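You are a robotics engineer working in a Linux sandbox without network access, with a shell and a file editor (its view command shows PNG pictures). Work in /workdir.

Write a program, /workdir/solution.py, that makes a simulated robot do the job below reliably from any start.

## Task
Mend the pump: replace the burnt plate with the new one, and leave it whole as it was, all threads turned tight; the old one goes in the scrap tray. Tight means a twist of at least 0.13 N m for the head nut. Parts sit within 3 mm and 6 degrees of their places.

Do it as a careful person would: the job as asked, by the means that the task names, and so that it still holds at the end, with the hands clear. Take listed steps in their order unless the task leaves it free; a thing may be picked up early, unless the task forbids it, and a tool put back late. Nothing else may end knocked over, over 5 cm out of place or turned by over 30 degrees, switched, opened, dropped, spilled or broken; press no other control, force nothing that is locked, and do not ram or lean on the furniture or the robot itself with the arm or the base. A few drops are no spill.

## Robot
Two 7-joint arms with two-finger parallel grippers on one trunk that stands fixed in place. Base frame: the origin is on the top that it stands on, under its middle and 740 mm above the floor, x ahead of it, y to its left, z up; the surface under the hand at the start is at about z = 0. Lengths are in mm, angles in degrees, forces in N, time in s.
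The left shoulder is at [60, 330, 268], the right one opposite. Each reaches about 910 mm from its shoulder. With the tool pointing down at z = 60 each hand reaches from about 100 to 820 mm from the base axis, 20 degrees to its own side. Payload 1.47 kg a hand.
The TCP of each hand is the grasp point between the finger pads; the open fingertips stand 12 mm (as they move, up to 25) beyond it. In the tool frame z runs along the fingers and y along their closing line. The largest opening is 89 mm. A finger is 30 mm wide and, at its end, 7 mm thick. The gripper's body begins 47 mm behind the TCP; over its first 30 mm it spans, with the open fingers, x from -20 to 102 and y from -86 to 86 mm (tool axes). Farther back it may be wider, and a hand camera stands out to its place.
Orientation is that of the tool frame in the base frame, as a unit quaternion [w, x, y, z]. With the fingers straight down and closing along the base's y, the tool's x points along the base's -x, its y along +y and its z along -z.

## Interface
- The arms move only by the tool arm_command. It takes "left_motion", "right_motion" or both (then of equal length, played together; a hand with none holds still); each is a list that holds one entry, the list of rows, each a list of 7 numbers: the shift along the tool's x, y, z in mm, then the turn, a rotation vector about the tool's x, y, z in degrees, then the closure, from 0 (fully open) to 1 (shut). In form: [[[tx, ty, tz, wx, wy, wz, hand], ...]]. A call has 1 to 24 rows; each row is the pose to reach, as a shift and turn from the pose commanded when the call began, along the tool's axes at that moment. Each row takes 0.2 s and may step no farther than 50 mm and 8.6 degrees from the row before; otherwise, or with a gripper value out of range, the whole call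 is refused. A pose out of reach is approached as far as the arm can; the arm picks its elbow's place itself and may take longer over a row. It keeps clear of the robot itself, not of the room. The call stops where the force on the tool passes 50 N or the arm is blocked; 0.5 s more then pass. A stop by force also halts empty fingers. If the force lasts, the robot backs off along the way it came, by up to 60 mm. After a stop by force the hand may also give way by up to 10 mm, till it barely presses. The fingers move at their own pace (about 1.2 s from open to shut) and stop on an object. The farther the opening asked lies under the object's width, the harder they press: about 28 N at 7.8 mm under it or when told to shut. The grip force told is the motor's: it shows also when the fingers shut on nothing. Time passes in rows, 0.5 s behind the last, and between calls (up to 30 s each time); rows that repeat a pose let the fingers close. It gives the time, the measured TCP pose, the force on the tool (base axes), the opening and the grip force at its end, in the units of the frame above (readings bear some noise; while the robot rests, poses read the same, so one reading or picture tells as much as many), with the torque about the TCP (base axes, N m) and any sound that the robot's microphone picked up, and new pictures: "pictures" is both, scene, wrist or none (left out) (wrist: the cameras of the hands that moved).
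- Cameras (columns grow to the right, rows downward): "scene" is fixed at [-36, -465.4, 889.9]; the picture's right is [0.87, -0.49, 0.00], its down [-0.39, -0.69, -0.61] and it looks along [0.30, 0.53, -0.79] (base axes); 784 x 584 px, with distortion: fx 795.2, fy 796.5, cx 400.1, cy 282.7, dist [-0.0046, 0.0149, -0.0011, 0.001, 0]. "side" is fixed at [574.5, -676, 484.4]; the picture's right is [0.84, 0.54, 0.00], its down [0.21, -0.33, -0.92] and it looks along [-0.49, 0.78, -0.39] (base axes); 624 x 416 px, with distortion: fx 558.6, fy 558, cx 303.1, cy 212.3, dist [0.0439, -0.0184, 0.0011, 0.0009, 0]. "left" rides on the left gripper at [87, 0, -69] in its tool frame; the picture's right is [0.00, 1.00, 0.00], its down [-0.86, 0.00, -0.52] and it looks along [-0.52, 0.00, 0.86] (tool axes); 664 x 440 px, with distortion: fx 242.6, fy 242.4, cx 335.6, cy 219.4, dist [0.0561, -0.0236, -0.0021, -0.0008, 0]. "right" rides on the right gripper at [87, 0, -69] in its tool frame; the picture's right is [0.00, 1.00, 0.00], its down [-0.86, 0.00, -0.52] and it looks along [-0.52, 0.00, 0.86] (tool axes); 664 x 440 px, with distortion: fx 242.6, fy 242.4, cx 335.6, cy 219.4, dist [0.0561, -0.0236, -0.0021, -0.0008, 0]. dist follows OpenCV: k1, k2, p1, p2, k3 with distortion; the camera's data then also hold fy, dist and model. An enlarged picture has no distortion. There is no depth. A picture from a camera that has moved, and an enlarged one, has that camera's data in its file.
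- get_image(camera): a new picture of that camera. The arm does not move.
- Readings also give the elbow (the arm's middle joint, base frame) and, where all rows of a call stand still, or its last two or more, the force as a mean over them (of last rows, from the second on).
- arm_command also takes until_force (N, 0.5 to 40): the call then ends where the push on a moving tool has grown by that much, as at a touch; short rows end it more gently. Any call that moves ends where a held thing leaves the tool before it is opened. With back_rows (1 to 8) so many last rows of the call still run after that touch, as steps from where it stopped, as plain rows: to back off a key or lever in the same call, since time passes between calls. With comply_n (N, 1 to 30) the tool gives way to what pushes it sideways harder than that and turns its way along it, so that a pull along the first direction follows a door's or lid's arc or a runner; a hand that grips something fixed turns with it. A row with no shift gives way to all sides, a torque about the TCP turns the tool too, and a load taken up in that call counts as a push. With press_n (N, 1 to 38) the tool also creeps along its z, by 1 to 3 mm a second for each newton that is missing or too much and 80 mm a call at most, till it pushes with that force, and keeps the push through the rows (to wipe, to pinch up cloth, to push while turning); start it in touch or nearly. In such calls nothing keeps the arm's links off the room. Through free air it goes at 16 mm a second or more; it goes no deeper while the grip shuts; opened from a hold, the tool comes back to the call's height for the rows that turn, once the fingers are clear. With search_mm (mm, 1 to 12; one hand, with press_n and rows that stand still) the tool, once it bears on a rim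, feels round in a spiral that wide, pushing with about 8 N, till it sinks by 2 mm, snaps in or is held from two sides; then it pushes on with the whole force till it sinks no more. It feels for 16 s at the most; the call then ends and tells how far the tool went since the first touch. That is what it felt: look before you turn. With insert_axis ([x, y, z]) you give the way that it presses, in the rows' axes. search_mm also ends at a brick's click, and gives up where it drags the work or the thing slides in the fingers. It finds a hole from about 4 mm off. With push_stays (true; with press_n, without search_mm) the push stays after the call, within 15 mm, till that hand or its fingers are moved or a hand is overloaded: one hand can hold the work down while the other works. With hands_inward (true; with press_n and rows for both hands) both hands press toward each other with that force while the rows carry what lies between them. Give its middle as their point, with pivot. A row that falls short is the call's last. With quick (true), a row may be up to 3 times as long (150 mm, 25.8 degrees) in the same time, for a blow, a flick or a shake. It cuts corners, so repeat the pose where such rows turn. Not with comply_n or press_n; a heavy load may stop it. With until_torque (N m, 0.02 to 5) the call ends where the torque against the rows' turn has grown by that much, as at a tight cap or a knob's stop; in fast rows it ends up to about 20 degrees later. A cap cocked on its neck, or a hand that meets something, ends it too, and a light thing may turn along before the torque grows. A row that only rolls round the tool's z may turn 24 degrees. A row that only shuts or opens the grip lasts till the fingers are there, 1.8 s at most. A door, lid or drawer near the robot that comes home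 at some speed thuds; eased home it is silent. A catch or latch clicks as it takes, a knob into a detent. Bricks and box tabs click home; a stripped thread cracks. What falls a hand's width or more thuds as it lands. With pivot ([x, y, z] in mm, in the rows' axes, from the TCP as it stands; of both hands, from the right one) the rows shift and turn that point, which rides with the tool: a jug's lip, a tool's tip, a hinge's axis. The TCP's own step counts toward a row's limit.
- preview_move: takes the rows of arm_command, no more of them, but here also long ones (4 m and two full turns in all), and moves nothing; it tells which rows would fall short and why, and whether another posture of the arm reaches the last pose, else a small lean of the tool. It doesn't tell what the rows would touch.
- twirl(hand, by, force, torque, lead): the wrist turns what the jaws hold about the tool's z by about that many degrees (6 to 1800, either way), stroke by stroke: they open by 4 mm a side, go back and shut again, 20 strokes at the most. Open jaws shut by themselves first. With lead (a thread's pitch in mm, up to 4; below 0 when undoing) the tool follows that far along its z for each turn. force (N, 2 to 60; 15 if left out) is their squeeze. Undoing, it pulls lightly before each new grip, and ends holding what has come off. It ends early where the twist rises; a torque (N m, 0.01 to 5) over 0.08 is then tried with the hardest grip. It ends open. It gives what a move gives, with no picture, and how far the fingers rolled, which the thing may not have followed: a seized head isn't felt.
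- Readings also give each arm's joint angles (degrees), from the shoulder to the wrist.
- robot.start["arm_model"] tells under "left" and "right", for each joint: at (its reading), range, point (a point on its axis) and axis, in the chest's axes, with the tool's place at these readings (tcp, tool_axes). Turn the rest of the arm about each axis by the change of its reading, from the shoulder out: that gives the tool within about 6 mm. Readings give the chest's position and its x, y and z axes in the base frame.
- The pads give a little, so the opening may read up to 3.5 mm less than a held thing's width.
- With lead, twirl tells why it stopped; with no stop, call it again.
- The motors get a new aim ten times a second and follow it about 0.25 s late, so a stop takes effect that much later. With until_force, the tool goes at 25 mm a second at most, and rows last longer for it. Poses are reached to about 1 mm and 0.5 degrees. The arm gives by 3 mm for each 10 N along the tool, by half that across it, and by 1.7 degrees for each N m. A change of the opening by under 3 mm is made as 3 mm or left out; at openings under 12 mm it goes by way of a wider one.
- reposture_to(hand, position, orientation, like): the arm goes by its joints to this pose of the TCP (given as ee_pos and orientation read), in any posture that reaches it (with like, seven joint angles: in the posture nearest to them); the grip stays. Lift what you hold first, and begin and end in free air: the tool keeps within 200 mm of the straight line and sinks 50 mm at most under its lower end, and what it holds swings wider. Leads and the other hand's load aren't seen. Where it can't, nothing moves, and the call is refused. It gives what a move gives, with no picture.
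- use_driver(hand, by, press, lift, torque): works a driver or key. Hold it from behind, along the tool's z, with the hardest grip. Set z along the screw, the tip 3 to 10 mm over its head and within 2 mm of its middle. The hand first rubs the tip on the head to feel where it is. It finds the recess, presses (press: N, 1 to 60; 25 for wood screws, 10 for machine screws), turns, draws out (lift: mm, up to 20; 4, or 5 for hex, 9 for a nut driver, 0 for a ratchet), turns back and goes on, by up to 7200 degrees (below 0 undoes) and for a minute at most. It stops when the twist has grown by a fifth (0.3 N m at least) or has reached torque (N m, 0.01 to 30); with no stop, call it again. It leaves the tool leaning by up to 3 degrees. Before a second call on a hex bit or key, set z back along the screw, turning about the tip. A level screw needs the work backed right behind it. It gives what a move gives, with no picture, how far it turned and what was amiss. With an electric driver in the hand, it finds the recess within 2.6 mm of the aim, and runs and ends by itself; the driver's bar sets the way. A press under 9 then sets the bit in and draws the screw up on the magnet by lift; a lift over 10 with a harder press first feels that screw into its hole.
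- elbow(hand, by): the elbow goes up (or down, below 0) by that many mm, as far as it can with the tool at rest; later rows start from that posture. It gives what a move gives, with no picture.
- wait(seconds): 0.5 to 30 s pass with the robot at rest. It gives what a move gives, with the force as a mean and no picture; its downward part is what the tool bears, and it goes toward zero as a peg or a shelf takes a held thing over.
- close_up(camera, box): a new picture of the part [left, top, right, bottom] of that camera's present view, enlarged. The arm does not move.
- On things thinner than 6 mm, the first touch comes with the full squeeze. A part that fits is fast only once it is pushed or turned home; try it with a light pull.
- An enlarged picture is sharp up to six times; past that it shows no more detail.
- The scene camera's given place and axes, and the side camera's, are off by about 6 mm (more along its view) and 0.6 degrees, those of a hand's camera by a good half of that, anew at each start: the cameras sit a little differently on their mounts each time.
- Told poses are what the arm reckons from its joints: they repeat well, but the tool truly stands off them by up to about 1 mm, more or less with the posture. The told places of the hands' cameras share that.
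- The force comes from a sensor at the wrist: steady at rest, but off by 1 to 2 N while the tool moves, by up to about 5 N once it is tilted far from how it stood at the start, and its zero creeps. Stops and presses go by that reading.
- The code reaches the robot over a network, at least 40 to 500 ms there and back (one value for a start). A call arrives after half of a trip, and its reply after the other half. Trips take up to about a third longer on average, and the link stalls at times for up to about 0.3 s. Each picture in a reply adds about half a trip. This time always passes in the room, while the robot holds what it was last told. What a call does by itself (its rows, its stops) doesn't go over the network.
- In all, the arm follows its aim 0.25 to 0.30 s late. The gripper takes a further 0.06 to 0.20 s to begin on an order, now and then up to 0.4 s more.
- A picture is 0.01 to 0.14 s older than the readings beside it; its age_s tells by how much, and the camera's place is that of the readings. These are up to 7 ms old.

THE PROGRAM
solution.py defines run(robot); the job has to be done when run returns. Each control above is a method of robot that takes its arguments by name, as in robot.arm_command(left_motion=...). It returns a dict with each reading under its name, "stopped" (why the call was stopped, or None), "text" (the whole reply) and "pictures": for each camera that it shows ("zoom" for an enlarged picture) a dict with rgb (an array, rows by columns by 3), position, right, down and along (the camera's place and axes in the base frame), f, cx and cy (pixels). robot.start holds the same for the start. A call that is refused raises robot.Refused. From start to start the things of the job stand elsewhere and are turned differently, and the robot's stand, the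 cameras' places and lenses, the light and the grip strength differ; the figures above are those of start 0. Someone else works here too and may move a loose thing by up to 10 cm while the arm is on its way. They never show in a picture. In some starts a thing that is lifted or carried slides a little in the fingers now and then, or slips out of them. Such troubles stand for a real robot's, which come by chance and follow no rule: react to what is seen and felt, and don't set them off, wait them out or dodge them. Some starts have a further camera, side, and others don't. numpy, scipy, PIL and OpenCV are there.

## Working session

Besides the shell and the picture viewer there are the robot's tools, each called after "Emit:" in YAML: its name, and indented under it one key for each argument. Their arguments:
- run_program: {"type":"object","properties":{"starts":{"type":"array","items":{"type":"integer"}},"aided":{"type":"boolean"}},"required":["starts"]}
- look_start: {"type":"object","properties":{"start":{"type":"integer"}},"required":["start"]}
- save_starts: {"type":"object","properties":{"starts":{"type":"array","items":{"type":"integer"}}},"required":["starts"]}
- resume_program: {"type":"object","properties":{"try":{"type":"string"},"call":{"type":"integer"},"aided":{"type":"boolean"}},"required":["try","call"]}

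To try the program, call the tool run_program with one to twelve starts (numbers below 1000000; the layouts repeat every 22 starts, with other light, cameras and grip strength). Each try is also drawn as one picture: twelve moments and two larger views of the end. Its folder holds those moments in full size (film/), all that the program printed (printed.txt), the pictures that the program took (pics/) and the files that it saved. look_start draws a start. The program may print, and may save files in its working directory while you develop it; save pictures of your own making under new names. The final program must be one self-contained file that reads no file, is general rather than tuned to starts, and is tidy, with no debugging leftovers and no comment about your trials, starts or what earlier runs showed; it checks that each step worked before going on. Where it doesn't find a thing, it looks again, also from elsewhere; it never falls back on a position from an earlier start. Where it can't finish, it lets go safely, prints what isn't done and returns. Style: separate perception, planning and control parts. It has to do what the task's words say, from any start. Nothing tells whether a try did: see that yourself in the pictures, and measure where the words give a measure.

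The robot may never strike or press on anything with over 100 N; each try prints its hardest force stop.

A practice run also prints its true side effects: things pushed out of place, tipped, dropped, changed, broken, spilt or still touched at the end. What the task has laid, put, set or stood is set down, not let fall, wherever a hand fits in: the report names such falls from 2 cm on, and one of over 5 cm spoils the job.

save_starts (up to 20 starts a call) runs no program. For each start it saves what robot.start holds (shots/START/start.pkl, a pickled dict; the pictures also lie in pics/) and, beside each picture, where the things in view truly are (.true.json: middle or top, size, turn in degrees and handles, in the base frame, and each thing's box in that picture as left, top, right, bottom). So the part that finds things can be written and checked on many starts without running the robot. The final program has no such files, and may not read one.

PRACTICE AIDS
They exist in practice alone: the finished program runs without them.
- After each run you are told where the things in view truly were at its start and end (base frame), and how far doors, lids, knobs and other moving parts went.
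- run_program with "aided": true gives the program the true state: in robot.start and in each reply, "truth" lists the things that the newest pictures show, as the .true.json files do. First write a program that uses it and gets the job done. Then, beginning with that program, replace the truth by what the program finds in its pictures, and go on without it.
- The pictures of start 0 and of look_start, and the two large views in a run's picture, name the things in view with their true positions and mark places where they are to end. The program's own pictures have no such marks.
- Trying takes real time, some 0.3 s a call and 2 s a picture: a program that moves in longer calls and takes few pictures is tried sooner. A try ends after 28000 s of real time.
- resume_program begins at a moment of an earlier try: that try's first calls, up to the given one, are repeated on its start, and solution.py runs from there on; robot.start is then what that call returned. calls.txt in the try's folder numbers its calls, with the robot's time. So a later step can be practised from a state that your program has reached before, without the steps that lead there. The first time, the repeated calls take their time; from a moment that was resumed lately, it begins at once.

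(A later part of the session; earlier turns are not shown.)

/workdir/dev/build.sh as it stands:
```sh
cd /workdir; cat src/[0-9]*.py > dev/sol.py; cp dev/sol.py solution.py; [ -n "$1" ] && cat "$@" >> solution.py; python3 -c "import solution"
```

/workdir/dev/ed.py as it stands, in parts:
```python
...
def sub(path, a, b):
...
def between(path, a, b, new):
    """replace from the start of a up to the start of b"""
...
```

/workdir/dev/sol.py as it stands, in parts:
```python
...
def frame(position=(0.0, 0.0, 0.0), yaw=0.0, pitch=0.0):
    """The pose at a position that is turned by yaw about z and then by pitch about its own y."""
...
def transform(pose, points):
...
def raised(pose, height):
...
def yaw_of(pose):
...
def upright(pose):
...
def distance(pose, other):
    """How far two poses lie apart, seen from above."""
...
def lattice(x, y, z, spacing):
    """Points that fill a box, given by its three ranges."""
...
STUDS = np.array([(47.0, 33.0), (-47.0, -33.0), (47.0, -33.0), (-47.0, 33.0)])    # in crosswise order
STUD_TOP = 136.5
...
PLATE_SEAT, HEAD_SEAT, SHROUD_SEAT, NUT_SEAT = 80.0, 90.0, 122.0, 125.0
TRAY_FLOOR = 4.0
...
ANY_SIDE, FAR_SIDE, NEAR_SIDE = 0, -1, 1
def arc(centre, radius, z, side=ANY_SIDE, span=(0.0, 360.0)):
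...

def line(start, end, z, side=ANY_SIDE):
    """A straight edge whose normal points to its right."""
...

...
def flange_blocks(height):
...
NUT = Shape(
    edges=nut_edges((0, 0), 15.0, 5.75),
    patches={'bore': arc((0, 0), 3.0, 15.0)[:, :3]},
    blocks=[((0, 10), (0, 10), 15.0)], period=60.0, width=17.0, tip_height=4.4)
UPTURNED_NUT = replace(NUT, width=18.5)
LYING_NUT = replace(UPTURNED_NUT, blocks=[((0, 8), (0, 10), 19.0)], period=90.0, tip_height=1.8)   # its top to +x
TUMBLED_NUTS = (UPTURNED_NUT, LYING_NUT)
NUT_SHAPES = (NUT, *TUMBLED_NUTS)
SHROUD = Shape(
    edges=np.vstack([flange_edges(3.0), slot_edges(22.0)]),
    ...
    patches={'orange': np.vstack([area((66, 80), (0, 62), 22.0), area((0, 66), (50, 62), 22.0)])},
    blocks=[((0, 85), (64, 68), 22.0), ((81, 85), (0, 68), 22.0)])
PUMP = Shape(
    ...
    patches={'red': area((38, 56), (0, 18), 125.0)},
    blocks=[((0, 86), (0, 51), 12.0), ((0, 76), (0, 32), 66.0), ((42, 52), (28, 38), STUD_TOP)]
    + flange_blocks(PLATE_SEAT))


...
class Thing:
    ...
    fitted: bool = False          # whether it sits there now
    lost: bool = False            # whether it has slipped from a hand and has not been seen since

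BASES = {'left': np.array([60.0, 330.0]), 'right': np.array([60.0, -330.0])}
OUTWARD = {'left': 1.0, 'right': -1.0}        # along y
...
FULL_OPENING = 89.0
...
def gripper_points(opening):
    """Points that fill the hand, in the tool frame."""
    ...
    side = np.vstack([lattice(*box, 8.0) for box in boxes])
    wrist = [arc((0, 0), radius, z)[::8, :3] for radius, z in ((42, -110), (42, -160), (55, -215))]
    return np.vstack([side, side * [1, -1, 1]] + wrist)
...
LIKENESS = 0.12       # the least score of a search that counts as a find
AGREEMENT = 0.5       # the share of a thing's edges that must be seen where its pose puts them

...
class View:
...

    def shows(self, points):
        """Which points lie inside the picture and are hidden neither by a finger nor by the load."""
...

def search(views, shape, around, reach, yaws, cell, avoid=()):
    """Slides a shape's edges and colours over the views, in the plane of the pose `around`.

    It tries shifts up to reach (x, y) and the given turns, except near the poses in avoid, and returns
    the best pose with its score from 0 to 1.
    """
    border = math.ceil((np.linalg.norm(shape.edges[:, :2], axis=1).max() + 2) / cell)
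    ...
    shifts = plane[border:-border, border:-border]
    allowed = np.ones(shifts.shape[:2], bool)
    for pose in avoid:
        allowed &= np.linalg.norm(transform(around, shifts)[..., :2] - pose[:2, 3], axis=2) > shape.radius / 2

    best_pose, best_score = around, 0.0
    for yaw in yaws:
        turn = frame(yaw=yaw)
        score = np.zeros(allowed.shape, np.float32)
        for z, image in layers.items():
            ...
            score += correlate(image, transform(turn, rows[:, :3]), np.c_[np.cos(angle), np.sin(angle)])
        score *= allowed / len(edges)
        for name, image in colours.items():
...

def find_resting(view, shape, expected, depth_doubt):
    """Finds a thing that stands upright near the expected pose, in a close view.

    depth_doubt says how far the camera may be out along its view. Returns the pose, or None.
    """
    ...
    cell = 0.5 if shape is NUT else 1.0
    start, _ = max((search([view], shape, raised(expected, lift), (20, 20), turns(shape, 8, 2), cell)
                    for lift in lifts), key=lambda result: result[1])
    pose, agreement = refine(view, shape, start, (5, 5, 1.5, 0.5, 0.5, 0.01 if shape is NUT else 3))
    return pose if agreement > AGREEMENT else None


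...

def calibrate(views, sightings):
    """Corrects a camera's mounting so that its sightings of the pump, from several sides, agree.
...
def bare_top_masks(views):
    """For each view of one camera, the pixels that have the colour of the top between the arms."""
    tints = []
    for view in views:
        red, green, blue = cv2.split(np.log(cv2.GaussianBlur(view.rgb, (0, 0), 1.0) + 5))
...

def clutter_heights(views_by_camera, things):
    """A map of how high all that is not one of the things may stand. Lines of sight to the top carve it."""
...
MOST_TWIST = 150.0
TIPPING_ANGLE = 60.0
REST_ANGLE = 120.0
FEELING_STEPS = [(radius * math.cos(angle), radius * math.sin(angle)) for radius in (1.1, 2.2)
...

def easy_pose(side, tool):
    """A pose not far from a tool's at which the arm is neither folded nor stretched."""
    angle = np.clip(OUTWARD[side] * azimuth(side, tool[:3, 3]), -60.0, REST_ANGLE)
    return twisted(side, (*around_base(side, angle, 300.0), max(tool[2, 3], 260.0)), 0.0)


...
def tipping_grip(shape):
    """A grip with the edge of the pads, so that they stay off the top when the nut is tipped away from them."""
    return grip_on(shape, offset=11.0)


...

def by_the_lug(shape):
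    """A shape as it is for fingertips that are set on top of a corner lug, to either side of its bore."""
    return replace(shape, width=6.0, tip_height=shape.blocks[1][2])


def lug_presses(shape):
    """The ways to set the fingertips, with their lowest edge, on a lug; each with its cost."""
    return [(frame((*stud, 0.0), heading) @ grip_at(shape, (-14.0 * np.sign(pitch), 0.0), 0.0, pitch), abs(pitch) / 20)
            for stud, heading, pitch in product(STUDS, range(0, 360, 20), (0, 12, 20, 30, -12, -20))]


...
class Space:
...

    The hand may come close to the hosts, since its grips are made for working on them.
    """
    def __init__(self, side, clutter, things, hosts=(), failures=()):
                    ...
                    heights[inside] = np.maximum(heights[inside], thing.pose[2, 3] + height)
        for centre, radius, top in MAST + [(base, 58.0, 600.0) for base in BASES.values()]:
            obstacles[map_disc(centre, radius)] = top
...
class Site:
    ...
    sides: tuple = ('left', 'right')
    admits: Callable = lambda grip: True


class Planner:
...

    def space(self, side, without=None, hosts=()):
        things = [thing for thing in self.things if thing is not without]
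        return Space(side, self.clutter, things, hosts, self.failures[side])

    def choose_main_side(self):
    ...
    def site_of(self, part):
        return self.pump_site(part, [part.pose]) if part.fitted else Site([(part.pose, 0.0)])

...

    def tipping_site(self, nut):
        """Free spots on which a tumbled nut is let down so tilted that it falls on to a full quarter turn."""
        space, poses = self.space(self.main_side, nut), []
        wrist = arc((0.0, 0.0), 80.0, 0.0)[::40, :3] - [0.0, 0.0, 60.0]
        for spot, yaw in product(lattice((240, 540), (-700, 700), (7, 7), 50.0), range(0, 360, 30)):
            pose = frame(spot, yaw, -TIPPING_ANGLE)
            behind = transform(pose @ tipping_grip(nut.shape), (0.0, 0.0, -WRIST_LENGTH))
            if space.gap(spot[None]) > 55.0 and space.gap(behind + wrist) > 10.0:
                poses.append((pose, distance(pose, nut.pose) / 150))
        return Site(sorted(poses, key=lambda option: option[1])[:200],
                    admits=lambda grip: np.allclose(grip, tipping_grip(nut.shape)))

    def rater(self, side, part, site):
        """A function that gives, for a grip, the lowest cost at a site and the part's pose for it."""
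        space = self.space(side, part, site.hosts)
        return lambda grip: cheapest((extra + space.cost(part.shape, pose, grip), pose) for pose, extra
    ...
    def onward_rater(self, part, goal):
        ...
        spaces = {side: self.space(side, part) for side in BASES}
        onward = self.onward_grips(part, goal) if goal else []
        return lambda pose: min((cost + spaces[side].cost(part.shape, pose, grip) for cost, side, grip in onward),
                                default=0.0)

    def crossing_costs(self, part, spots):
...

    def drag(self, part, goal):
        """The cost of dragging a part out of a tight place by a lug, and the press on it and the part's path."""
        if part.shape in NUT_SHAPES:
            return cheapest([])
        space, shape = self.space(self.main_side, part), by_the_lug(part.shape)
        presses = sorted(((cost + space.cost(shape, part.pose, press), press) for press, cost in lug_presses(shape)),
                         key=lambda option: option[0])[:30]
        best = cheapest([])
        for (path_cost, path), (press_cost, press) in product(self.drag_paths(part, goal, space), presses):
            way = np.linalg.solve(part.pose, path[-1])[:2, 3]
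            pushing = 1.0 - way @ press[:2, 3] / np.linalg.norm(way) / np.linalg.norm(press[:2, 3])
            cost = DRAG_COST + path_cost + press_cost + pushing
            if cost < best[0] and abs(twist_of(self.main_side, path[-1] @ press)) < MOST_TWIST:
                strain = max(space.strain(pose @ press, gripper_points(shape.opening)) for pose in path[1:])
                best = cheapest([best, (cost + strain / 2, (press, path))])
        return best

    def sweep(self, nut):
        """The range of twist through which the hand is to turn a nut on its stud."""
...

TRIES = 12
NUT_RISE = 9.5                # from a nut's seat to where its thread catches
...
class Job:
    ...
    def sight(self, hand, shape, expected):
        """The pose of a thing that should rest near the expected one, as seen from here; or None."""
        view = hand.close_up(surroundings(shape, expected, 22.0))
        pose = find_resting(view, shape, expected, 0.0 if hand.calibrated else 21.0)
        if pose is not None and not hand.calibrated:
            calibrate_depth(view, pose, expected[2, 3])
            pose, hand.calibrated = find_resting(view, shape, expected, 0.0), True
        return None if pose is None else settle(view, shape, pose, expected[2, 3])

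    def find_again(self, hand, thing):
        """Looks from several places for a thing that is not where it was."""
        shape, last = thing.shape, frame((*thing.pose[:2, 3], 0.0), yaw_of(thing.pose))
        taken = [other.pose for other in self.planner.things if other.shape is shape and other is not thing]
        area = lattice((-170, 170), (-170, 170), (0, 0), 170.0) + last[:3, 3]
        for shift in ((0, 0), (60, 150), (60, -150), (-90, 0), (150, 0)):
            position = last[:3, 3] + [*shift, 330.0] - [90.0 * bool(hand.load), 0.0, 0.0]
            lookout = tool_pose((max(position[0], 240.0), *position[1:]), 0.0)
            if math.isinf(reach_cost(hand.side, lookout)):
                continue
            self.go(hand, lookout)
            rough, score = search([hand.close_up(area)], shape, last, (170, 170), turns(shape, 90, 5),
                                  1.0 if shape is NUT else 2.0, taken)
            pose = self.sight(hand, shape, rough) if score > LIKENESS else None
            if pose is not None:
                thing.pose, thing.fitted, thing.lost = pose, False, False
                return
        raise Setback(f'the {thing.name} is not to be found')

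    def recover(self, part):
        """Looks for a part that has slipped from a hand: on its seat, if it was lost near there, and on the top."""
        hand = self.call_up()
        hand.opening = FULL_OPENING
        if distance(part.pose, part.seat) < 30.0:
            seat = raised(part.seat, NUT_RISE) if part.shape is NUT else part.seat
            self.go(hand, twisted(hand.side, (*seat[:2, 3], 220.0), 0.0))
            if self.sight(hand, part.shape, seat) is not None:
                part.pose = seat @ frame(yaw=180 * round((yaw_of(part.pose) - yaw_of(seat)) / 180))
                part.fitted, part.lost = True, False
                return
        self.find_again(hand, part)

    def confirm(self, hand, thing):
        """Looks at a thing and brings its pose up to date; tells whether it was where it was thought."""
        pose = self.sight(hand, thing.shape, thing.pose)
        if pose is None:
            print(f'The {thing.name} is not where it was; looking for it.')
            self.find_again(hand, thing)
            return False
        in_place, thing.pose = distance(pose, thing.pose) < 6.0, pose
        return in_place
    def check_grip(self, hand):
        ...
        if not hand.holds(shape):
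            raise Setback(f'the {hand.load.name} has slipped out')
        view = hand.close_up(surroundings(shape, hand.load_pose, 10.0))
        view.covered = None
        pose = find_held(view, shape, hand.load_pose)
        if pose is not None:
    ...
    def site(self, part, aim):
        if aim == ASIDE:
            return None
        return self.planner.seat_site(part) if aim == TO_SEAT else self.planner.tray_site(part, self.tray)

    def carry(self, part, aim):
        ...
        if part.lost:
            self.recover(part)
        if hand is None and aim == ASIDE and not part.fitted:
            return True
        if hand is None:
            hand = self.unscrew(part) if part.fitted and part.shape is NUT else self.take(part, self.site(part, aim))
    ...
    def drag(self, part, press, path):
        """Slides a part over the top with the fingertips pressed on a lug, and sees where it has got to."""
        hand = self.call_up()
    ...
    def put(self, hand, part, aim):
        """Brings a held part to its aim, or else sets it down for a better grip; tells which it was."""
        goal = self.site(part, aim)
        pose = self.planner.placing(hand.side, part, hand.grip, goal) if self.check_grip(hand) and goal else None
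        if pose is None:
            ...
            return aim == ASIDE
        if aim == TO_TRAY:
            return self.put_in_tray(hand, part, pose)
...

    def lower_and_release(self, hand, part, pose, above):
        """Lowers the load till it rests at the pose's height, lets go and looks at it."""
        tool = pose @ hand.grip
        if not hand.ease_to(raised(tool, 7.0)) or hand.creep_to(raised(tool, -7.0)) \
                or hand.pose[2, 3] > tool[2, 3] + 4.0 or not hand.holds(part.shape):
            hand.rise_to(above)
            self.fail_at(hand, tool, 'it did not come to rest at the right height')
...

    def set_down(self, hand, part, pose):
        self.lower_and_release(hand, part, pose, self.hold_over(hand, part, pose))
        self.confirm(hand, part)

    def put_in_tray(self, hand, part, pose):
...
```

View /tmp/m.png

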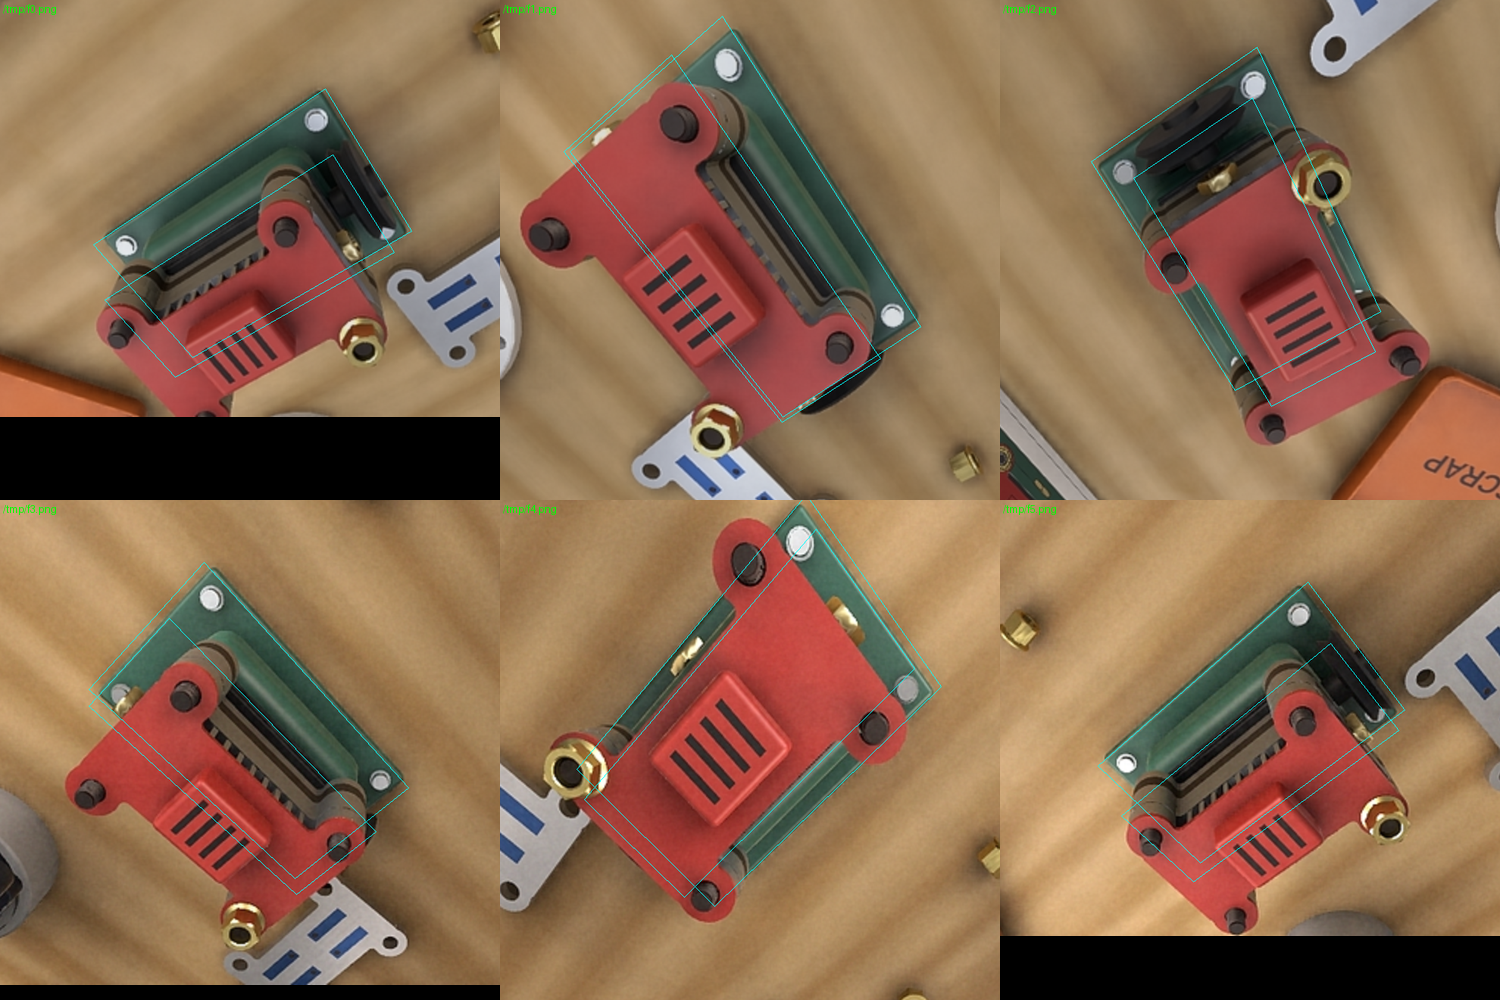

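```bash
cd /workdir; cp -r src src_v024; cd dev; cat ed.py; cat > /tmp/edit1.py <<'EOF'
from ed import *
# ---- models
sub(M, """UPTURNED_NUT = replace(NUT, width=18.5)
LYING_NUT = replace(UPTURNED_NUT, blocks=[((0, 8), (0, 10), 19.0)], period=90.0, tip_height=1.8)   # its top to +x
TUMBLED_NUTS = (UPTURNED_NUT, LYING_NUT)
NUT_SHAPES = (NUT, *TUMBLED_NUTS)
""", """UPTURNED_NUT = replace(NUT, width=19.0)
LYING_NUT = replace(NUT, blocks=[((0, 8), (0, 10), 19.0)], period=90.0, width=17.5, tip_height=1.8)   # flange to +x
TUMBLED_NUTS = (UPTURNED_NUT, LYING_NUT)
NUT_SHAPES = (NUT, *TUMBLED_NUTS)
""")
sub(M, """    blocks=[((0, 85), (64, 68), 22.0), ((81, 85), (0, 68), 22.0)])""",
"""    blocks=[((0, 85), (64, 68), 22.0), ((81, 85), (0, 68), 22.0), ((0, 85), (0, 68), TRAY_FLOOR)])""")
sub(M, """    blocks=[((0, 86), (0, 51), 12.0), ((0, 76), (0, 32), 66.0), ((42, 52), (28, 38), STUD_TOP)]
    + flange_blocks(PLATE_SEAT))
""", """    blocks=[((0, 83), (0, 52), 8.0), ((66, 78), (36, 48), 14.0), ((0, 78), (0, 32), 66.0),
            ((42, 52), (28, 38), STUD_TOP)] + flange_blocks(PLATE_SEAT))

NUT_FLANGE = np.vstack([circle(10.5, 0.0), circle(10.5, 1.6)])
NUT_HEXAGON = np.vstack([transform(frame(yaw=yaw), [(9.8, 0.0, 1.6), (9.8, 0.0, 14.2), (8.6, 0.0, 15.0)])
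                         for yaw in range(30, 360, 60)])
# The ways in which a nut can rest: the shape that it then has, that shape's turn, and the nut's pose in it.
NUT_ATTITUDES = ([(NUT, 0, frame(yaw=roll)) for roll in range(0, 60, 15)]
                 + [(UPTURNED_NUT, 0, frame((0.0, 0.0, 15.0), roll, 180.0)) for roll in range(0, 60, 15)]
                 + [(LYING_NUT, yaw, frame((7.0, 0.0, 10.5), 0.0, -tilt) @ frame(yaw=roll))
                    for yaw in range(0, 360, 10) for tilt, roll in ((98.0, 0.0), (91.0, 15.0))])
""")
sub(M, """def line(start, end, z, side=ANY_SIDE):""", """def circle(radius, z):
    return arc((0.0, 0.0), radius, z)[:, :3]


def line(start, end, z, side=ANY_SIDE):""")
sub(M, "patches={'bore': arc((0, 0), 3.0, 15.0)[:, :3]},", "patches={'bore': circle(3.0, 15.0)},")
sub(M, "wrist = [arc((0, 0), radius, z)[::8, :3] for", "wrist = [circle(radius, z)[::8] for")
sub(M, "# whether it has slipped from a hand and has not been seen since", "# whether it has left that place and has not been seen since")
# ---- perception
sub(V, """AGREEMENT = 0.5 """, """NUT_LIKENESS = 0.3    # the same for a nut's sketch
AGREEMENT = 0.5 """)
sub(V, """    def shows(self, points):""", """    def point_at(self, pixel, height):
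        \"\"\"Where the line of sight through a pixel of an enlarged picture reaches a height.\"\"\"
        camera = self.camera()
        sight = camera[:3, :3] @ np.r_[(pixel - self.centre) / self.focal, 1.0]
        return camera[:3, 3] + sight * (height - camera[2, 3]) / sight[2]

    def shows(self, points):""")
sub(V, """def search(views, shape, around, reach, yaws, cell, avoid=()):
    \"\"\"Slides a shape's edges and colours over the views, in the plane of the pose `around`.

    It tries shifts up to reach (x, y) and the given turns, except near the poses in avoid, and returns
    the best pose with its score from 0 to 1.
    \"\"\"""", """def search(views, shape, around, reach, yaws, cell):
    \"\"\"Slides a shape's edges and colours over the views, in the plane of the pose `around`.

    It tries shifts up to reach (x, y) and the given turns, and returns the best pose with its score from 0 to 1.
    \"\"\"""")
sub(V, """    allowed = np.ones(shifts.shape[:2], bool)
    for pose in avoid:
        allowed &= np.linalg.norm(transform(around, shifts)[..., :2] - pose[:2, 3], axis=2) > shape.radius / 2

""", "")
sub(V, "score = np.zeros(allowed.shape, np.float32)", "score = np.zeros(shifts.shape[:2], np.float32)")
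sub(V, "score *= allowed / len(edges)", "score /= len(edges)")
sub(V, "def find_resting(view, shape, expected, depth_doubt):", "def find_resting(view, shape, expected, depth_doubt, least_score=0.0):")
sub(V, "    depth_doubt says how far the camera may be out along its view. Returns the pose, or None.", "    depth_doubt says how much higher or lower it may seem to be. Returns the pose, or None.")
sub(V, """    start, _ = max((search([view], shape, raised(expected, lift), (20, 20), turns(shape, 8, 2), cell)
                    for lift in lifts), key=lambda result: result[1])
    pose, agreement = refine(view, shape, start, (5, 5, 1.5, 0.5, 0.5, 0.01 if shape is NUT else 3))
    return pose if agreement > AGREEMENT else None
""", """    start, score = max((search([view], shape, raised(expected, lift), (20, 20), turns(shape, 8, 2), cell)
                        for lift in lifts), key=lambda result: result[1])
    pose, agreement = refine(view, shape, start, (5, 5, 1.5, 0.5, 0.5, 0.01 if shape is NUT else 3))
    return pose if agreement > AGREEMENT and score >= least_score else None
""")
sub(V, """def calibrate(views, sightings):""", """def tints(view):
    \"\"\"Per pixel how much redder than green and how much greener than blue it is, and how bright.\"\"\"
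    red, green, blue = cv2.split(np.log(cv2.GaussianBlur(view.rgb, (0, 0), 1.0) + 5))
    return red - green, green - blue, green


def brass_specks(view, known):
    \"\"\"The pixels of the nut-sized specks of brass, except those at the known points; the clearest first.\"\"\"
    redness, yellowness, _ = tints(view)
    extra_red, extra_yellow = redness - np.median(redness), yellowness - np.median(yellowness)
    brass = np.clip(extra_yellow - 2 * extra_red, 0.0, 0.6) * (redness > -0.05) * (extra_yellow > 0)
    size = 6.5 / view.pixel_size(view.point_at(view.size / 2, 0.0))
    specks = cv2.GaussianBlur(brass, (0, 0), size) - cv2.GaussianBlur(brass, (0, 0), 3 * size)
    peaks = np.argwhere((specks == cv2.dilate(specks, round_kernel(2.5 * size))) & (specks > 0.02))
    pixels = peaks[np.argsort(-specks[tuple(peaks.T)]), ::-1]
    return [pixel for pixel in pixels
            if all(math.dist(pixel, view.project(point)) * view.pixel_size(point) > 13.0 for point in known)]


def sketch_nut(view, pose):
    \"\"\"A picture of a nut at a pose, with a shade of its own for each part of it.\"\"\"
    eye_height = transform(np.linalg.inv(pose), view.camera()[:3, 3])[2]
    if eye_height < 0.0:
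        layers = [NUT_HEXAGON, NUT_FLANGE, circle(10.5, 0.0), circle(5.75, 0.0)]
    else:
        layers = [NUT_FLANGE, NUT_HEXAGON] + [circle(8.22, 15.0), circle(5.75, 15.0)] * int(eye_height > 15.0)
    sketch = np.zeros_like(view.rgb)
    for rank, points in enumerate(layers):
        sketch[view.silhouette(transform(pose, points)) > 0] = 40.0 * 2 ** rank - 20.0
    return sketch


def match_nut(view, expected):
    \"\"\"Finds a nut that rests in any attitude near the expected pose. Returns the score, its shape and its pose.\"\"\"
    middle = transform(expected, (0.0, 0.0, 9.0))
    scale, reach = view.pixel_size(middle) / 0.35, 35

    def edges(rgb):
        small = cv2.resize(rgb, None, fx=scale, fy=scale, interpolation=cv2.INTER_AREA)
        return edge_directions(cv2.GaussianBlur(small, (0, 0), 0.8))

    seen = cv2.copyMakeBorder(edges(view.rgb), reach, reach, reach, reach, cv2.BORDER_CONSTANT)
    matches = []
    for shape, yaw, attitude in NUT_ATTITUDES:
        sketch = edges(sketch_nut(view, expected @ frame(yaw=yaw) @ attitude))
        _, score, _, peak = cv2.minMaxLoc(cv2.matchTemplate(seen, sketch, cv2.TM_CCORR))
        point = view.point_at(view.project(middle) + np.subtract(peak, reach) / scale, middle[2])
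        matches.append((score / (np.sum(sketch ** 2) + 1.0), shape, frame(point - middle) @ expected @ frame(yaw=yaw)))
    return max(matches, key=lambda match: match[0])


def calibrate(views, sightings):""")
between(V, "    tints = []\n    for view in views:", "def clutter_heights", """    colours = [np.dstack([redness - 0.3 * yellowness, yellowness, brightness])
               for redness, yellowness, brightness in map(tints, views)]
    points = lattice((120, 400), (-330, 330), (0, 0), 15.0)[None]
    usual = np.median(np.vstack([view.sample(colour, points)[view.shows(points)]
                                 for view, colour in zip(views, colours)]), 0)
    return [np.uint8(np.all((colour - usual > [-0.09, -0.17, -0.9]) & (colour - usual < [0.09, 0.3, 0.75]), 2))
            for colour in colours]


def thing_heights(things, margin):
    \"\"\"A map of how high the things stand, taken wider by a margin.\"\"\"
    heights = np.zeros(MAP_POINTS.shape[:2], np.float32)
    for thing in things:
        local = np.abs(transform(np.linalg.inv(upright(thing.pose)), MAP_POINTS))
        for x, y, height in thing.shape.blocks:
            inside = np.all([(local[..., axis] <= high + margin) & (local[..., axis] >= (low and low - margin))
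                             for axis, (low, high) in enumerate((x, y))], 0)
            heights[inside] = np.maximum(heights[inside], thing.pose[2, 3] + height)
    return heights


""")
# ---- planning
sub(P, "TIPPING_ANGLE = 60.0\n", "TIPPING_PITCH = 30.0  # a tumbled nut is taken up with this pitch to one side and let go with it to the other\n")
sub(P, """def easy_pose(side, tool):
    \"\"\"A pose not far from a tool's at which the arm is neither folded nor stretched.\"\"\"
    angle = np.clip(OUTWARD[side] * azimuth(side, tool[:3, 3]), -60.0, REST_ANGLE)
    return twisted(side, (*around_base(side, angle, 300.0), max(tool[2, 3], 260.0)), 0.0)
""", """def within_reach(side, position, nearest, farthest):
    \"\"\"The point nearest to a position, in front of the robot or beside it, within two distances from an arm's base.\"\"\"
    angle = np.clip(OUTWARD[side] * azimuth(side, position), -60.0, REST_ANGLE)
    return around_base(side, angle, np.clip(math.dist(position[:2], BASES[side]), nearest, farthest))


def easy_pose(side, tool):
    \"\"\"A pose not far from a tool's at which the arm is neither folded nor stretched.\"\"\"
    return twisted(side, (*within_reach(side, tool[:3, 3], 300.0, 300.0), max(tool[2, 3], 260.0)), 0.0)


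def lookouts(side, pose, loaded):
    \"\"\"Places on the top round a pose, each with the tool's pose for a look at it; a load is kept out of the view.\"\"\"
    for x, y, twist in ((0, 0, 0), (0, 0, 90), (0, 0, -90), (0, 200, 0), (0, -200, 0), (-150, 0, 0), (170, 0, 0),
                        (0, 420, 0), (0, -420, 0)):
        place = np.array([pose[0, 3] + x, pose[1, 3] + y, 0.0])
        lookout = twisted(side, (*within_reach(side, place, 260.0, 520.0), 330.0), twist)
        yield place, lookout @ frame((-90.0 * loaded, 0.0, 0.0))
""")
sub(P, """    \"\"\"A grip with the edge of the pads, so that they stay off the top when the nut is tipped away from them.\"\"\"
    return grip_on(shape, offset=11.0)
""", """    \"\"\"The grip on a tumbled nut's flange with which it is tipped over.\"\"\"
    return grip_on(shape, pitch=-TIPPING_PITCH, offset=6.0 * (shape is LYING_NUT))
""")
sub(P, """def by_the_lug(shape):
    \"\"\"A shape as it is for fingertips that are set on top of a corner lug, to either side of its bore.\"\"\"
    return replace(shape, width=6.0, tip_height=shape.blocks[1][2])


def lug_presses(shape):
    \"\"\"The ways to set the fingertips, with their lowest edge, on a lug; each with its cost.\"\"\"
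    return [(frame((*stud, 0.0), heading) @ grip_at(shape, (-14.0 * np.sign(pitch), 0.0), 0.0, pitch), abs(pitch) / 20)
            for stud, heading, pitch in product(STUDS, range(0, 360, 20), (0, 12, 20, 30, -12, -20))]
""", """def for_pressing(shape):
    \"\"\"A shape as it is for fingertips that are set on top of it, to either side of a bore.\"\"\"
    return replace(shape, width=6.0, tip_height=shape.blocks[0][2])


def presses(shape):
    \"\"\"The ways to set the fingertips, with their lowest edge, on a nut or a lug: the cost, the bore and the grip.\"\"\"
    bores = np.zeros((1, 2)) if shape in NUT_SHAPES else STUDS
    return [(abs(pitch) / 20, bore,
             frame((*bore, 0.0), heading) @ grip_at(for_pressing(shape), (-14.0 * np.sign(pitch), 0.0), 0.0, pitch))
            for bore, heading, pitch in product(bores, range(0, 360, 20), (0, 12, 20, 30, -12, -20))]
""")
between(P, "    The hand may come close to the hosts", "        for centre, radius, top in MAST", """    The hand may come close to the hosts, since its grips are made for working on them, and to all that is no
    higher than the floor on which it works.
    \"\"\"

    def __init__(self, side, clutter, things, hosts=(), floor=0.0, failures=()):
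        self.side, self.failures = side, failures
        obstacles = np.maximum(clutter, thing_heights([thing for thing in things if thing not in hosts], 2.0))
        everything = np.maximum(obstacles, thing_heights([thing for thing in things if thing in hosts], 2.0))
        obstacles[obstacles < floor + 1.0] = 0.0
""")
sub(P, """    admits: Callable = lambda grip: True
""", """    admits: Callable = lambda grip: True
    floor: float = 0.0
""")
sub(P, """    def space(self, side, without=None, hosts=()):
        things = [thing for thing in self.things if thing is not without]
        return Space(side, self.clutter, things, hosts, self.failures[side])
""", """    def others(self, thing):
        return [other for other in self.things if other is not thing]

    def space(self, side, without=None, hosts=(), floor=0.0):
        return Space(side, self.clutter, self.others(without), hosts, floor, self.failures[side])

    def level_under(self, thing, pose):
        \"\"\"The height at which a thing would rest at a place.\"\"\"
        heights = thing_heights(self.others(thing), 0.0)
        return float(np.median(heights[map_cells(transform(pose, thing.shape.underside))]))

    def resting_places(self, nut, view, pixel):
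        \"\"\"Where a nut that is seen at a pixel may rest: on the top, or on a thing that the line of sight meets.\"\"\"
        heights, places = thing_heights(self.others(nut), -4.0), []
        for level in np.unique(heights):
            point = view.point_at(pixel, level + 8.0)
            if heights[map_cells(point)] >= level and self.clutter[map_cells(point)] == 0:
                if level in (0.0, heights[map_cells(point)]):
                    places.append(frame((*point[:2], level), azimuth(self.main_side, point)))
        return places
""")
sub(P, """        return self.pump_site(part, [part.pose]) if part.fitted else Site([(part.pose, 0.0)])""",
"""        return self.pump_site(part, [part.pose]) if part.fitted else Site([(part.pose, 0.0)], floor=part.pose[2, 3])""")
between(P, "    def tipping_site(self, nut):", "    def rater(", """    def tipping_site(self, nut):
        \"\"\"Free spots on which a tumbled nut is let down so tilted that it falls on to a full quarter turn.\"\"\"
        grip, spots = tipping_grip(nut.shape), lattice((220, 520), (-700, 700), (0, 0), 50.0)
        tipped = grip_on(nut.shape, pitch=TIPPING_PITCH) @ np.linalg.inv(grip)
        gaps = self.space(self.main_side, nut).gap(spots[:, None])
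        costs = np.linalg.norm(spots - self.pump.pose[:3, 3], axis=1) / 150 + np.maximum(90.0 - gaps, 0.0) / 10
        return Site([(frame(spots[index], yaw) @ tipped, costs[index] - costs.min())
                     for index, yaw in product(np.argsort(costs)[:12], range(0, 360, 30))],
                    admits=lambda other: np.allclose(other, grip))

""")
sub(P, "space = self.space(side, part, site.hosts)", "space = self.space(side, part, site.hosts, site.floor)")
sub(P, """        onward = self.onward_grips(part, goal) if goal else []
        return lambda""", """        onward = self.onward_grips(part, goal) if goal else []
        if onward:
            onward += [(onward[0][0] + RELAY_COST, self.main_side, grip) for grip, _ in grips(part.shape)[:4]]
        return lambda""")
between(P, "    def drag(self, part, goal):", "    def sweep(", """    def drag(self, part, goal):
        \"\"\"The cost of dragging a part out of a tight place on the top, and the press on it and the part's path.\"\"\"
        best = cheapest([])
        if part.pose[2, 3] > 1.0:
            return best
        space, shape = self.space(self.main_side, part), for_pressing(part.shape)
        options = sorted(((cost + space.cost(shape, part.pose, press), bore, press)
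                          for cost, bore, press in presses(part.shape)), key=lambda option: option[0])[:30]
        for (path_cost, path), (press_cost, bore, press) in product(self.drag_paths(part, goal, space), options):
            way = np.linalg.solve(part.pose, path[-1])[:2, 3]
            pushing = 1.0 - way @ bore / np.linalg.norm(way) / np.linalg.norm(STUDS[0])
            cost = DRAG_COST + path_cost + press_cost + pushing
            if cost < best[0] and abs(twist_of(self.main_side, path[-1] @ press)) < MOST_TWIST:
                strain = max(space.strain(pose @ press, gripper_points(shape.opening)) for pose in path[1:])
                best = cheapest([best, (cost + strain / 2, (press, path))])
        return best

""")
# ---- job
sub(J, "TRIES = 12", "TRIES = 20")
sub(J, """        view = hand.close_up(surroundings(shape, expected, 22.0))
        pose = find_resting(view, shape, expected, 0.0 if""", """        view = hand.close_up(surroundings(shape, expected, 22.0))
        if shape in TUMBLED_NUTS:
            score, seen_shape, pose = match_nut(view, expected)
            return pose if score > NUT_LIKENESS and seen_shape is shape else None
        pose = find_resting(view, shape, expected, 0.0 if""")
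between(J, "    def find_again(self, hand, thing):", "    def confirm(", """    def find_again(self, hand, thing):
        \"\"\"Looks for a thing that is not where it was: on the studs, if it was near them, and then all round.\"\"\"
        print(f'Looking for the {thing.name}.')
        thing.fitted, thing.lost = False, True
        if hand.load is None:
            hand.opening = FULL_OPENING
        if thing.seat is not None and thing.shape not in TUMBLED_NUTS and distance(thing.pose, thing.seat) < 60.0:
            self.seek_on_studs(hand, thing)
        for place, lookout in lookouts(hand.side, thing.pose, hand.load is not None):
            if thing.lost:
                self.go(hand, lookout)
                view = hand.close_up(place + lattice((-170, 170), (-170, 170), (0, 0), 170.0))
                if thing.shape in NUT_SHAPES:
                    self.seek_nut(hand, thing, view)
                else:
                    self.seek_large(hand, thing, view, place)
        if thing.lost:
            raise Setback(f'the {thing.name} is not to be found')

    def seek_on_studs(self, hand, part):
        \"\"\"Looks whether a lost part is on its seat, or anywhere from there up to the tops of the studs.\"\"\"
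        shape, room = part.shape, STUD_TOP - part.seat[2, 3]
        seat = part.seat @ frame(yaw=180 * round((yaw_of(part.pose) - yaw_of(part.seat)) / 180))
        self.go(hand, twisted(hand.side, (*seat[:2, 3], 220.0), 0.0))
        view = hand.close_up(surroundings(shape, raised(seat, room / 2), 30.0))
        pose = find_resting(view, shape, raised(seat, room / 2), room / 2 + 2.0, LIKENESS * (shape is not NUT))
        if pose is None:
            return
        on_axis = min((settle(view, shape, pose, height) for height in np.arange(seat[2, 3], STUD_TOP, 0.5)),
                      key=lambda guess: distance(guess, seat))
        if shape is NUT and distance(on_axis, seat) < 2.5:
            part.pose, part.fitted, part.lost = on_axis, True, False
        elif shape is not NUT and pose[2, 3] > seat[2, 3] - 3.0:
            part.fitted, part.lost = pose[2, 3] < seat[2, 3] + 3.0, False
            part.pose = seat if part.fitted else upright(pose)

    def seek_nut(self, hand, nut, view):
        \"\"\"Looks closely at the specks of brass in a view till one proves to be a nut, and sees how that lies.\"\"\"
        known = [transform(other.pose, (0.0, 0.0, 8.0)) for other in self.nuts if other is not nut]
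        leads = [self.planner.resting_places(nut, view, pixel) for pixel in brass_specks(view, known)]
        for places in [places for places in leads if places][:4]:
            close_view = hand.close_up(surroundings(NUT, places[0], 22.0))
            score, shape, pose = max((match_nut(close_view, place) for place in places),
                                     key=lambda match: match[0] + 0.04 * (match[2][2, 3] > 1.0))
            if score > NUT_LIKENESS:
                nut.shape, nut.pose, nut.lost = shape, pose, False
                return

    def seek_large(self, hand, thing, view, place):
        shape = thing.shape
        rough, score = search([view], shape, frame(place, yaw_of(thing.pose)), (170, 170), turns(shape, 90, 5), 2.0)
        if score > LIKENESS:
            pose = self.sight(hand, shape, raised(rough, self.planner.level_under(thing, rough)))
            if pose is not None:
                thing.pose, thing.lost = pose, False

""")
sub(J, """            print(f'The {thing.name} is not where it was; looking for it.')
""", "")
sub(J, "in_place, thing.pose = distance(pose, thing.pose) < 6.0, pose", "in_place, thing.pose, thing.lost = distance(pose, thing.pose) < 6.0, pose, False")
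sub(J, """            raise Setback(f'the {hand.load.name} has slipped out')
""", """            raise Setback(f'the {hand.load.name} has slipped out')
        if shape in TUMBLED_NUTS:
            return True
""")
sub(J, """        if aim == ASIDE:
            return None
""", """        if part.shape in TUMBLED_NUTS:
            return self.planner.tipping_site(part)
        if aim == ASIDE:
            return None
""")
sub(J, """            self.recover(part)
        if hand is None and aim == ASIDE and not part.fitted:
            return True
""", """            self.find_again(self.call_up(), part)
        if hand is None and aim == ASIDE and part.pose[2, 3] < 1.0 and part.shape not in TUMBLED_NUTS:
            return True
""")
sub(J, "with the fingertips pressed on a lug, and sees", "with the fingertips pressed on it, and sees")
sub(J, "by_the_lug(part.shape)", "for_pressing(part.shape)")
between(J, "        goal = self.site(part, aim)\n        pose = self.planner.placing", "        if aim == TO_TRAY:", """        seen, goal = self.check_grip(hand), self.site(part, aim)
        pose = self.planner.placing(hand.side, part, hand.grip, goal) if seen and goal else None
        if pose is None:
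            pose = self.planner.parking(hand.side, part, hand.grip, goal)
            if pose is None:
                raise Setback('there is no room to set it down')
            self.set_down(hand, part, pose, 0.0 if seen else 20.0)
            return False
        if part.shape in TUMBLED_NUTS:
            self.tip_over(hand, part, pose)
            return False
""")
sub(J, """    def lower_and_release(self, hand, part, pose, above):
        \"\"\"Lowers the load till it rests at the pose's height, lets go and looks at it.\"\"\"
        tool = pose @ hand.grip
        if not hand.ease_to(raised(tool, 7.0)) or hand.creep_to(raised(tool, -7.0)) \\
                or hand.pose[2, 3] > tool[2, 3] + 4.0 or not hand.holds(part.shape):
""", """    def lower_and_release(self, hand, part, pose, above, sag=0.0):
        \"\"\"Lowers the load till it rests at the pose's height, and lets go. It may hang lower than known by sag.\"\"\"
        tool = pose @ hand.grip
        if (not hand.ease_to(raised(tool, sag + 7.0)) or hand.creep_to(raised(tool, -7.0))
                or hand.pose[2, 3] > tool[2, 3] + sag + 4.0 or not hand.holds(part.shape)):
""")
sub(J, """    def set_down(self, hand, part, pose):
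        self.lower_and_release(hand, part, pose, self.hold_over(hand, part, pose))
        self.confirm(hand, part)
""", """    def set_down(self, hand, part, pose, sag):
        self.lower_and_release(hand, part, pose, self.hold_over(hand, part, pose), sag)
        self.confirm(hand, part)

    def tip_over(self, hand, nut, pose):
        self.lower_and_release(hand, nut, pose, self.hold_over(hand, nut, pose))
        nut.pose = frame((*pose[:2, 3], 0.0))
        self.find_again(hand, nut)
""")
EOF
PYTHONPATH=. python3 /tmp/edit1.py; cd ..; sh dev/build.sh; cd dev; python3 -c "import sol"; cat t14.py | head -40
```

```text
C='/workdir/src/4_control.py'; J='/workdir/src/5_job.py'; P='/workdir/src/3_planning.py'; M='/workdir/src/1_models.py'; V='/workdir/src/2_perception.py'
def sub(path, a, b):
    s=open(path).read(); assert s.count(a)==1, (path,s.count(a),a); open(path,'w').write(s.replace(a,b))
def between(path, a, b, new):
    """replace from the start of a up to the start of b"""
    s=open(path).read(); assert s.count(a)==1,(s.count(a),a); i=s.index(a); j=s.index(b,i+1) if b else len(s)
    open(path,'w').write(s[:i]+new+s[j:])
from t9 import *
for s in (0,1,2,3,5,6,7,10,11,14,18,21):
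    P,parts=world(s); part=parts['new']; all_=P.things; out=[]
    for things in (all_,[t for t in all_ if t is P.pump or not t.fitted]):
        P.things=things; goal=P.seat_site(part); g=P.grasp(part,goal); d=P.drag(part,goal)
        out.append(f"grasp {g[0]:.1f} {g[1] and g[1][0][0]} drag {d[0]:.1f} {d[1] and gd('right',part.pose@d[1][0])} {d[1] and (d[1][1][-1]-part.pose)[:2,3].round()}")
    print(s,' || '.join(out))
```

```bash
cd /workdir/dev; cat > /tmp/e.py <<'EOF'
from ed import *
sub(P, """            if heights[map_cells(point)] >= level and self.clutter[map_cells(point)] == 0:
                if level in (0.0, heights[map_cells(point)]):
                    places.append(frame((*point[:2], level), azimuth(self.main_side, point)))
""", """            if level in (0.0, heights[map_cells(point)]) and self.clutter[map_cells(point)] == 0:
                places.append(frame((*point[:2], level), azimuth(self.main_side, point)))
""")
EOF
PYTHONPATH=. python3 /tmp/e.py; cd ..; sh dev/build.sh; cd dev; head -30 t9.py; time python3 t14.py
```

```text
from tp import *
def world(s):
    D=f'/workdir/runs/007_start{s}/'; m,p=cal(s); T=truth(s)
    R=[lv(D+n+'.pkl',m) for n in('ov_r0','ov_r1','ov_r2','cal0','cal1','cal2')]; L=[lv(D+'ov_l0.pkl',np.zeros(6))]
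    P=Planner(); P.pump=Thing('pump',PUMP,p,fitted=True)
    def fit(n,sh,pos): q=p@frame(pos); return Thing(n,sh,q,q,True)
    parts=dict(shroud=fit('shroud',SHROUD,(0,0,122)),head=fit('head',HEAD,(0,0,90)),burnt=fit('burnt',BURNT_PLATE,(0,0,80)))
    for i,st in enumerate(STUDS): parts[f'nut{i}']=fit('nut',NUT,(*st,125))
    c=T['new plate']; parts['new']=Thing('new',NEW_PLATE,frame((*c['centre'][:2],0),c['yaw']),p@frame((0,0,80)))
    c=T['scrap']; parts['tray']=Thing('tray',TRAY,frame((*c['top'][:2],0),c['yaw']))
    P.things=[P.pump]+list(parts.values()); P.clutter=clutter_heights([R,L],P.things); P.choose_main_side()
    return P,parts
def show(P,marks=()):
    sp=P.space(P.main_side); H=P.clutter.copy()
    im=cv2.resize(cv2.applyColorMap(np.uint8(H*255/300),cv2.COLORMAP_JET)[::-1,::-1],None,fx=2,fy=2,interpolation=0)
    px=lambda q:(int((900-q[1])/2.5),int((650-q[0])/2.5))
    for t in P.things:
        for q in transform(t.pose,t.shape.underside): cv2.circle(im,px(q),1,(255,255,255),-1)
    for t,pose in marks:
        for q in transform(pose,t.shape.underside): cv2.circle(im,px(q),1,(0,255,255),-1)
    for b in BASES.values(): cv2.circle(im,px(b),23,(200,200,200),1)
    return im
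def gd(side,tool): return f'{side[0]} at {tool[:3,3].round()} tw {twist_of(side,tool):.0f} pitch {pitch_of(tool):.0f}'
def sim(P,part,goalf,marks):
    for k in range(3):
        t0=time.time(); goal=goalf(); c,g=P.grasp(part,goal)
        dc,d=P.drag(part,goal) if c>DRAG_COST else (math.inf,None)
        if dc<c: print(f'  {part.name}: DRAG {c:.1f}>{dc:.1f}',gd('right',part.pose@d[0]),'by',(d[1][-1]-part.pose)[:2,3],f'{time.time()-t0:.1f}s'); part.pose=d[1][-1]; marks.append((part,d[1][-1])); continue
        if g is None: print('  NO GRASP',part.name); return
        if dc<math.inf: print('   (new drag',round(dc,1),'vs',round(c,1),')')
0 grasp 18.7 l drag 6.3 r at [ 232. -212.   38.] tw -30 pitch 12 [106. -28.] || grasp 18.7 l drag 6.3 r at [ 232. -212.   38.] tw -30 pitch 12 [106. -28.]
1 grasp 0.6 r drag 5.2 r at [ 161. -654.   35.] tw -3 pitch -0 [50.  0.] || grasp 0.6 r drag 5.2 r at [ 161. -654.   35.] tw -3 pitch -0 [50.  0.]
2 grasp 2.2 r drag 5.1 r at [ 109. -583.   35.] tw 14 pitch -0 [-25. -43.] || grasp 2.2 r drag 5.1 r at [ 109. -583.   35.] tw 14 pitch -0 [-25. -43.]
3 grasp 2.9 r drag 5.2 r at [ 321. -396.   35.] tw 3 pitch -0 [ 48. -13.] || grasp 2.9 r drag 5.2 r at [ 321. -396.   35.] tw 3 pitch -0 [ 48. -13.]
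5 grasp 0.4 r drag 5.0 r at [261. -34.  35.] tw 1 pitch -0 [35. 35.] || grasp 0.4 r drag 5.0 r at [261. -34.  35.] tw 1 pitch -0 [35. 35.]
6 grasp 31.9 l drag 9.7 r at [ 154. -213.   39.] tw -64 pitch 30 [174. -47.] || grasp 27.0 l drag 9.7 r at [ 154. -213.   39.] tw -64 pitch 30 [174. -47.]
7 grasp 0.5 r drag 5.2 r at [ 342. -591.   35.] tw 7 pitch -0 [13. 48.] || grasp 0.5 r drag 5.2 r at [ 342. -591.   35.] tw 7 pitch -0 [13. 48.]
10 grasp 64.2 l drag 8.3 r at [ 201. -424.   39.] tw 38 pitch 20 [106. -28.] || grasp 34.6 l drag 8.2 r at [ 201. -424.   39.] tw 38 pitch 20 [ 69. -40.]
11 grasp 1.2 r drag 5.7 r at [ 315. -468.   35.] tw 6 pitch -0 [48. 13.] || grasp 1.2 r drag 5.7 r at [ 315. -468.   35.] tw 6 pitch -0 [48. 13.]
14 grasp 1.7 r drag 4.8 r at [ 312. -386.   35.] tw 6 pitch -0 [ 43. -25.] || grasp 1.7 r drag 4.8 r at [ 312. -386.   35.] tw 6 pitch -0 [ 43. -25.]
18 grasp 24.5 l drag 8.4 r at [ 161. -243.   39.] tw -37 pitch 30 [174. -47.] || grasp 22.4 l drag 8.4 r at [ 161. -243.   39.] tw -37 pitch 30 [174. -47.]
21 grasp 15.3 r drag 12.8 r at [  22. -203.   39.] tw -59 pitch 30 [-43.  25.] || grasp 15.3 r drag 12.8 r at [  22. -203.   39.] tw -59 pitch 30 [-43.  25.]
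real	1m12.106s
user	1m11.668s
sys	0m0.195s
```

```bash
cd /workdir/dev; cat > t20.py <<'EOF'
import pickle, glob, time
from sol import *
np.set_printoptions(precision=1, suppress=True, linewidth=200)
def load(f):
    d, x = pickle.load(open(f, 'rb'))[:2]
    v = View.__new__(View); v.__dict__.update(d); v.rgb = np.float32(v.rgb); return v, x
NM = {NUT: 'up', LYING_NUT: 'lying', UPTURNED_NUT: 'upturned'}
if __name__ == '__main__':
  bad = 0; sc = []; err = []
  for f in sorted(glob.glob('../runs/024_start*/n*.pkl')):
    v, (x, tag, yaw) = load(f); tag = tag.split('_')[-1]
    s, shape, pose = match_nut(v, frame(np.r_[np.add(x['centre'][:2], (4, -5)), 0], 33))
    sc.append(s); err.append(pose[:2, 3] - x['centre'][:2]); bad += NM[shape] != tag
  print('bad', bad, 'scores', np.sort(sc)[:8].round(2).tolist(), 'err max', np.abs(err).max(0), np.std(err, 0))
  for f in sorted(glob.glob('../runs/024_start*/far*.pkl')):
    v, (t, things) = load(f); P = Planner(); P.clutter[:] = 0; P.main_side = 'right'
    P.things = [Thing(n, globals()[s], p) for n, s, p in things if s != 'NUT']
    out = []
    for px in brass_specks(v, [])[:8]:
        pl = P.resting_places(None, v, px)
        ms = [match_nut(v, p) for p in pl]
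        s, shape, pose = max(ms, key=lambda m: m[0] + 0.04 * (m[2][2, 3] > 1))
        d = min(math.dist(x['centre'][:2], pose[:2, 3]) for x in t)
        out.append(f"{s:.2f} {NM[shape][:4]} z{pose[2,3]:.0f}/{len(pl)} d{d:.0f}")
    print(f[17:], ' | '.join(out))
EOF
time python3 t20.py
```

```text
Still running in the background as job /tmp/bash_jobs.1000/21fd69948258 (pid 7449).
```

```bash
cat /tmp/bash_jobs.1000/21fd69948258/stdout; sleep 120; cat /tmp/bash_jobs.1000/21fd69948258/stdout /tmp/bash_jobs.1000/21fd69948258/stderr
```

```text
(no output)
```

```bash
kill -- -$(cat /tmp/bash_jobs.1000/21fd69948258/pid); cd /workdir/dev; cat > /tmp/p.py <<'EOF'
from t20 import *
import cProfile, pstats
v, (x, tag, yaw) = load('../runs/024_start24/n0_zoom0.pkl'); print(v.rgb.shape)
cProfile.run("match_nut(v, frame(np.r_[x['centre'][:2], 0], 33))", '/tmp/prof'); pstats.Stats('/tmp/prof').sort_stats('tottime').print_stats(6)
EOF
PYTHONPATH=. python3 /tmp/p.py | tail -16
```

```text
Traceback (most recent call last):
  File "/tmp/p.py", line 1, in <module>
    from t20 import *
  File "/workdir/dev/t20.py", line 2, in <module>
    from sol import *
  File "/workdir/dev/sol.py", line 12, in <module>
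    import cv2
ModuleNotFoundError: No module named 'cv2'
```

```bash
cd /workdir/dev; cp /tmp/p.py p4.py; python3 p4.py | tail -16
```

```text
Sat Jan  2 03:00:30 2027    /tmp/prof

         47515 function calls in 1.282 seconds

   Ordered by: internal time
   List reduced from 101 to 6 due to restriction <6>

   ncalls  tottime  percall  cumtime  percall filename:lineno(function)
       80    0.526    0.007    0.526    0.007 {matchTemplate}
      717    0.372    0.001    0.372    0.001 {method 'reduce' of 'numpy.ufunc' objects}
       80    0.086    0.001    0.148    0.002 /workdir/dev/sol.py:550(sketch_nut)
       81    0.070    0.001    0.070    0.001 {resize}
       81    0.040    0.000    0.468    0.006 /workdir/dev/sol.py:381(edge_directions)
       81    0.031    0.000    0.031    0.000 {GaussianBlur}
```

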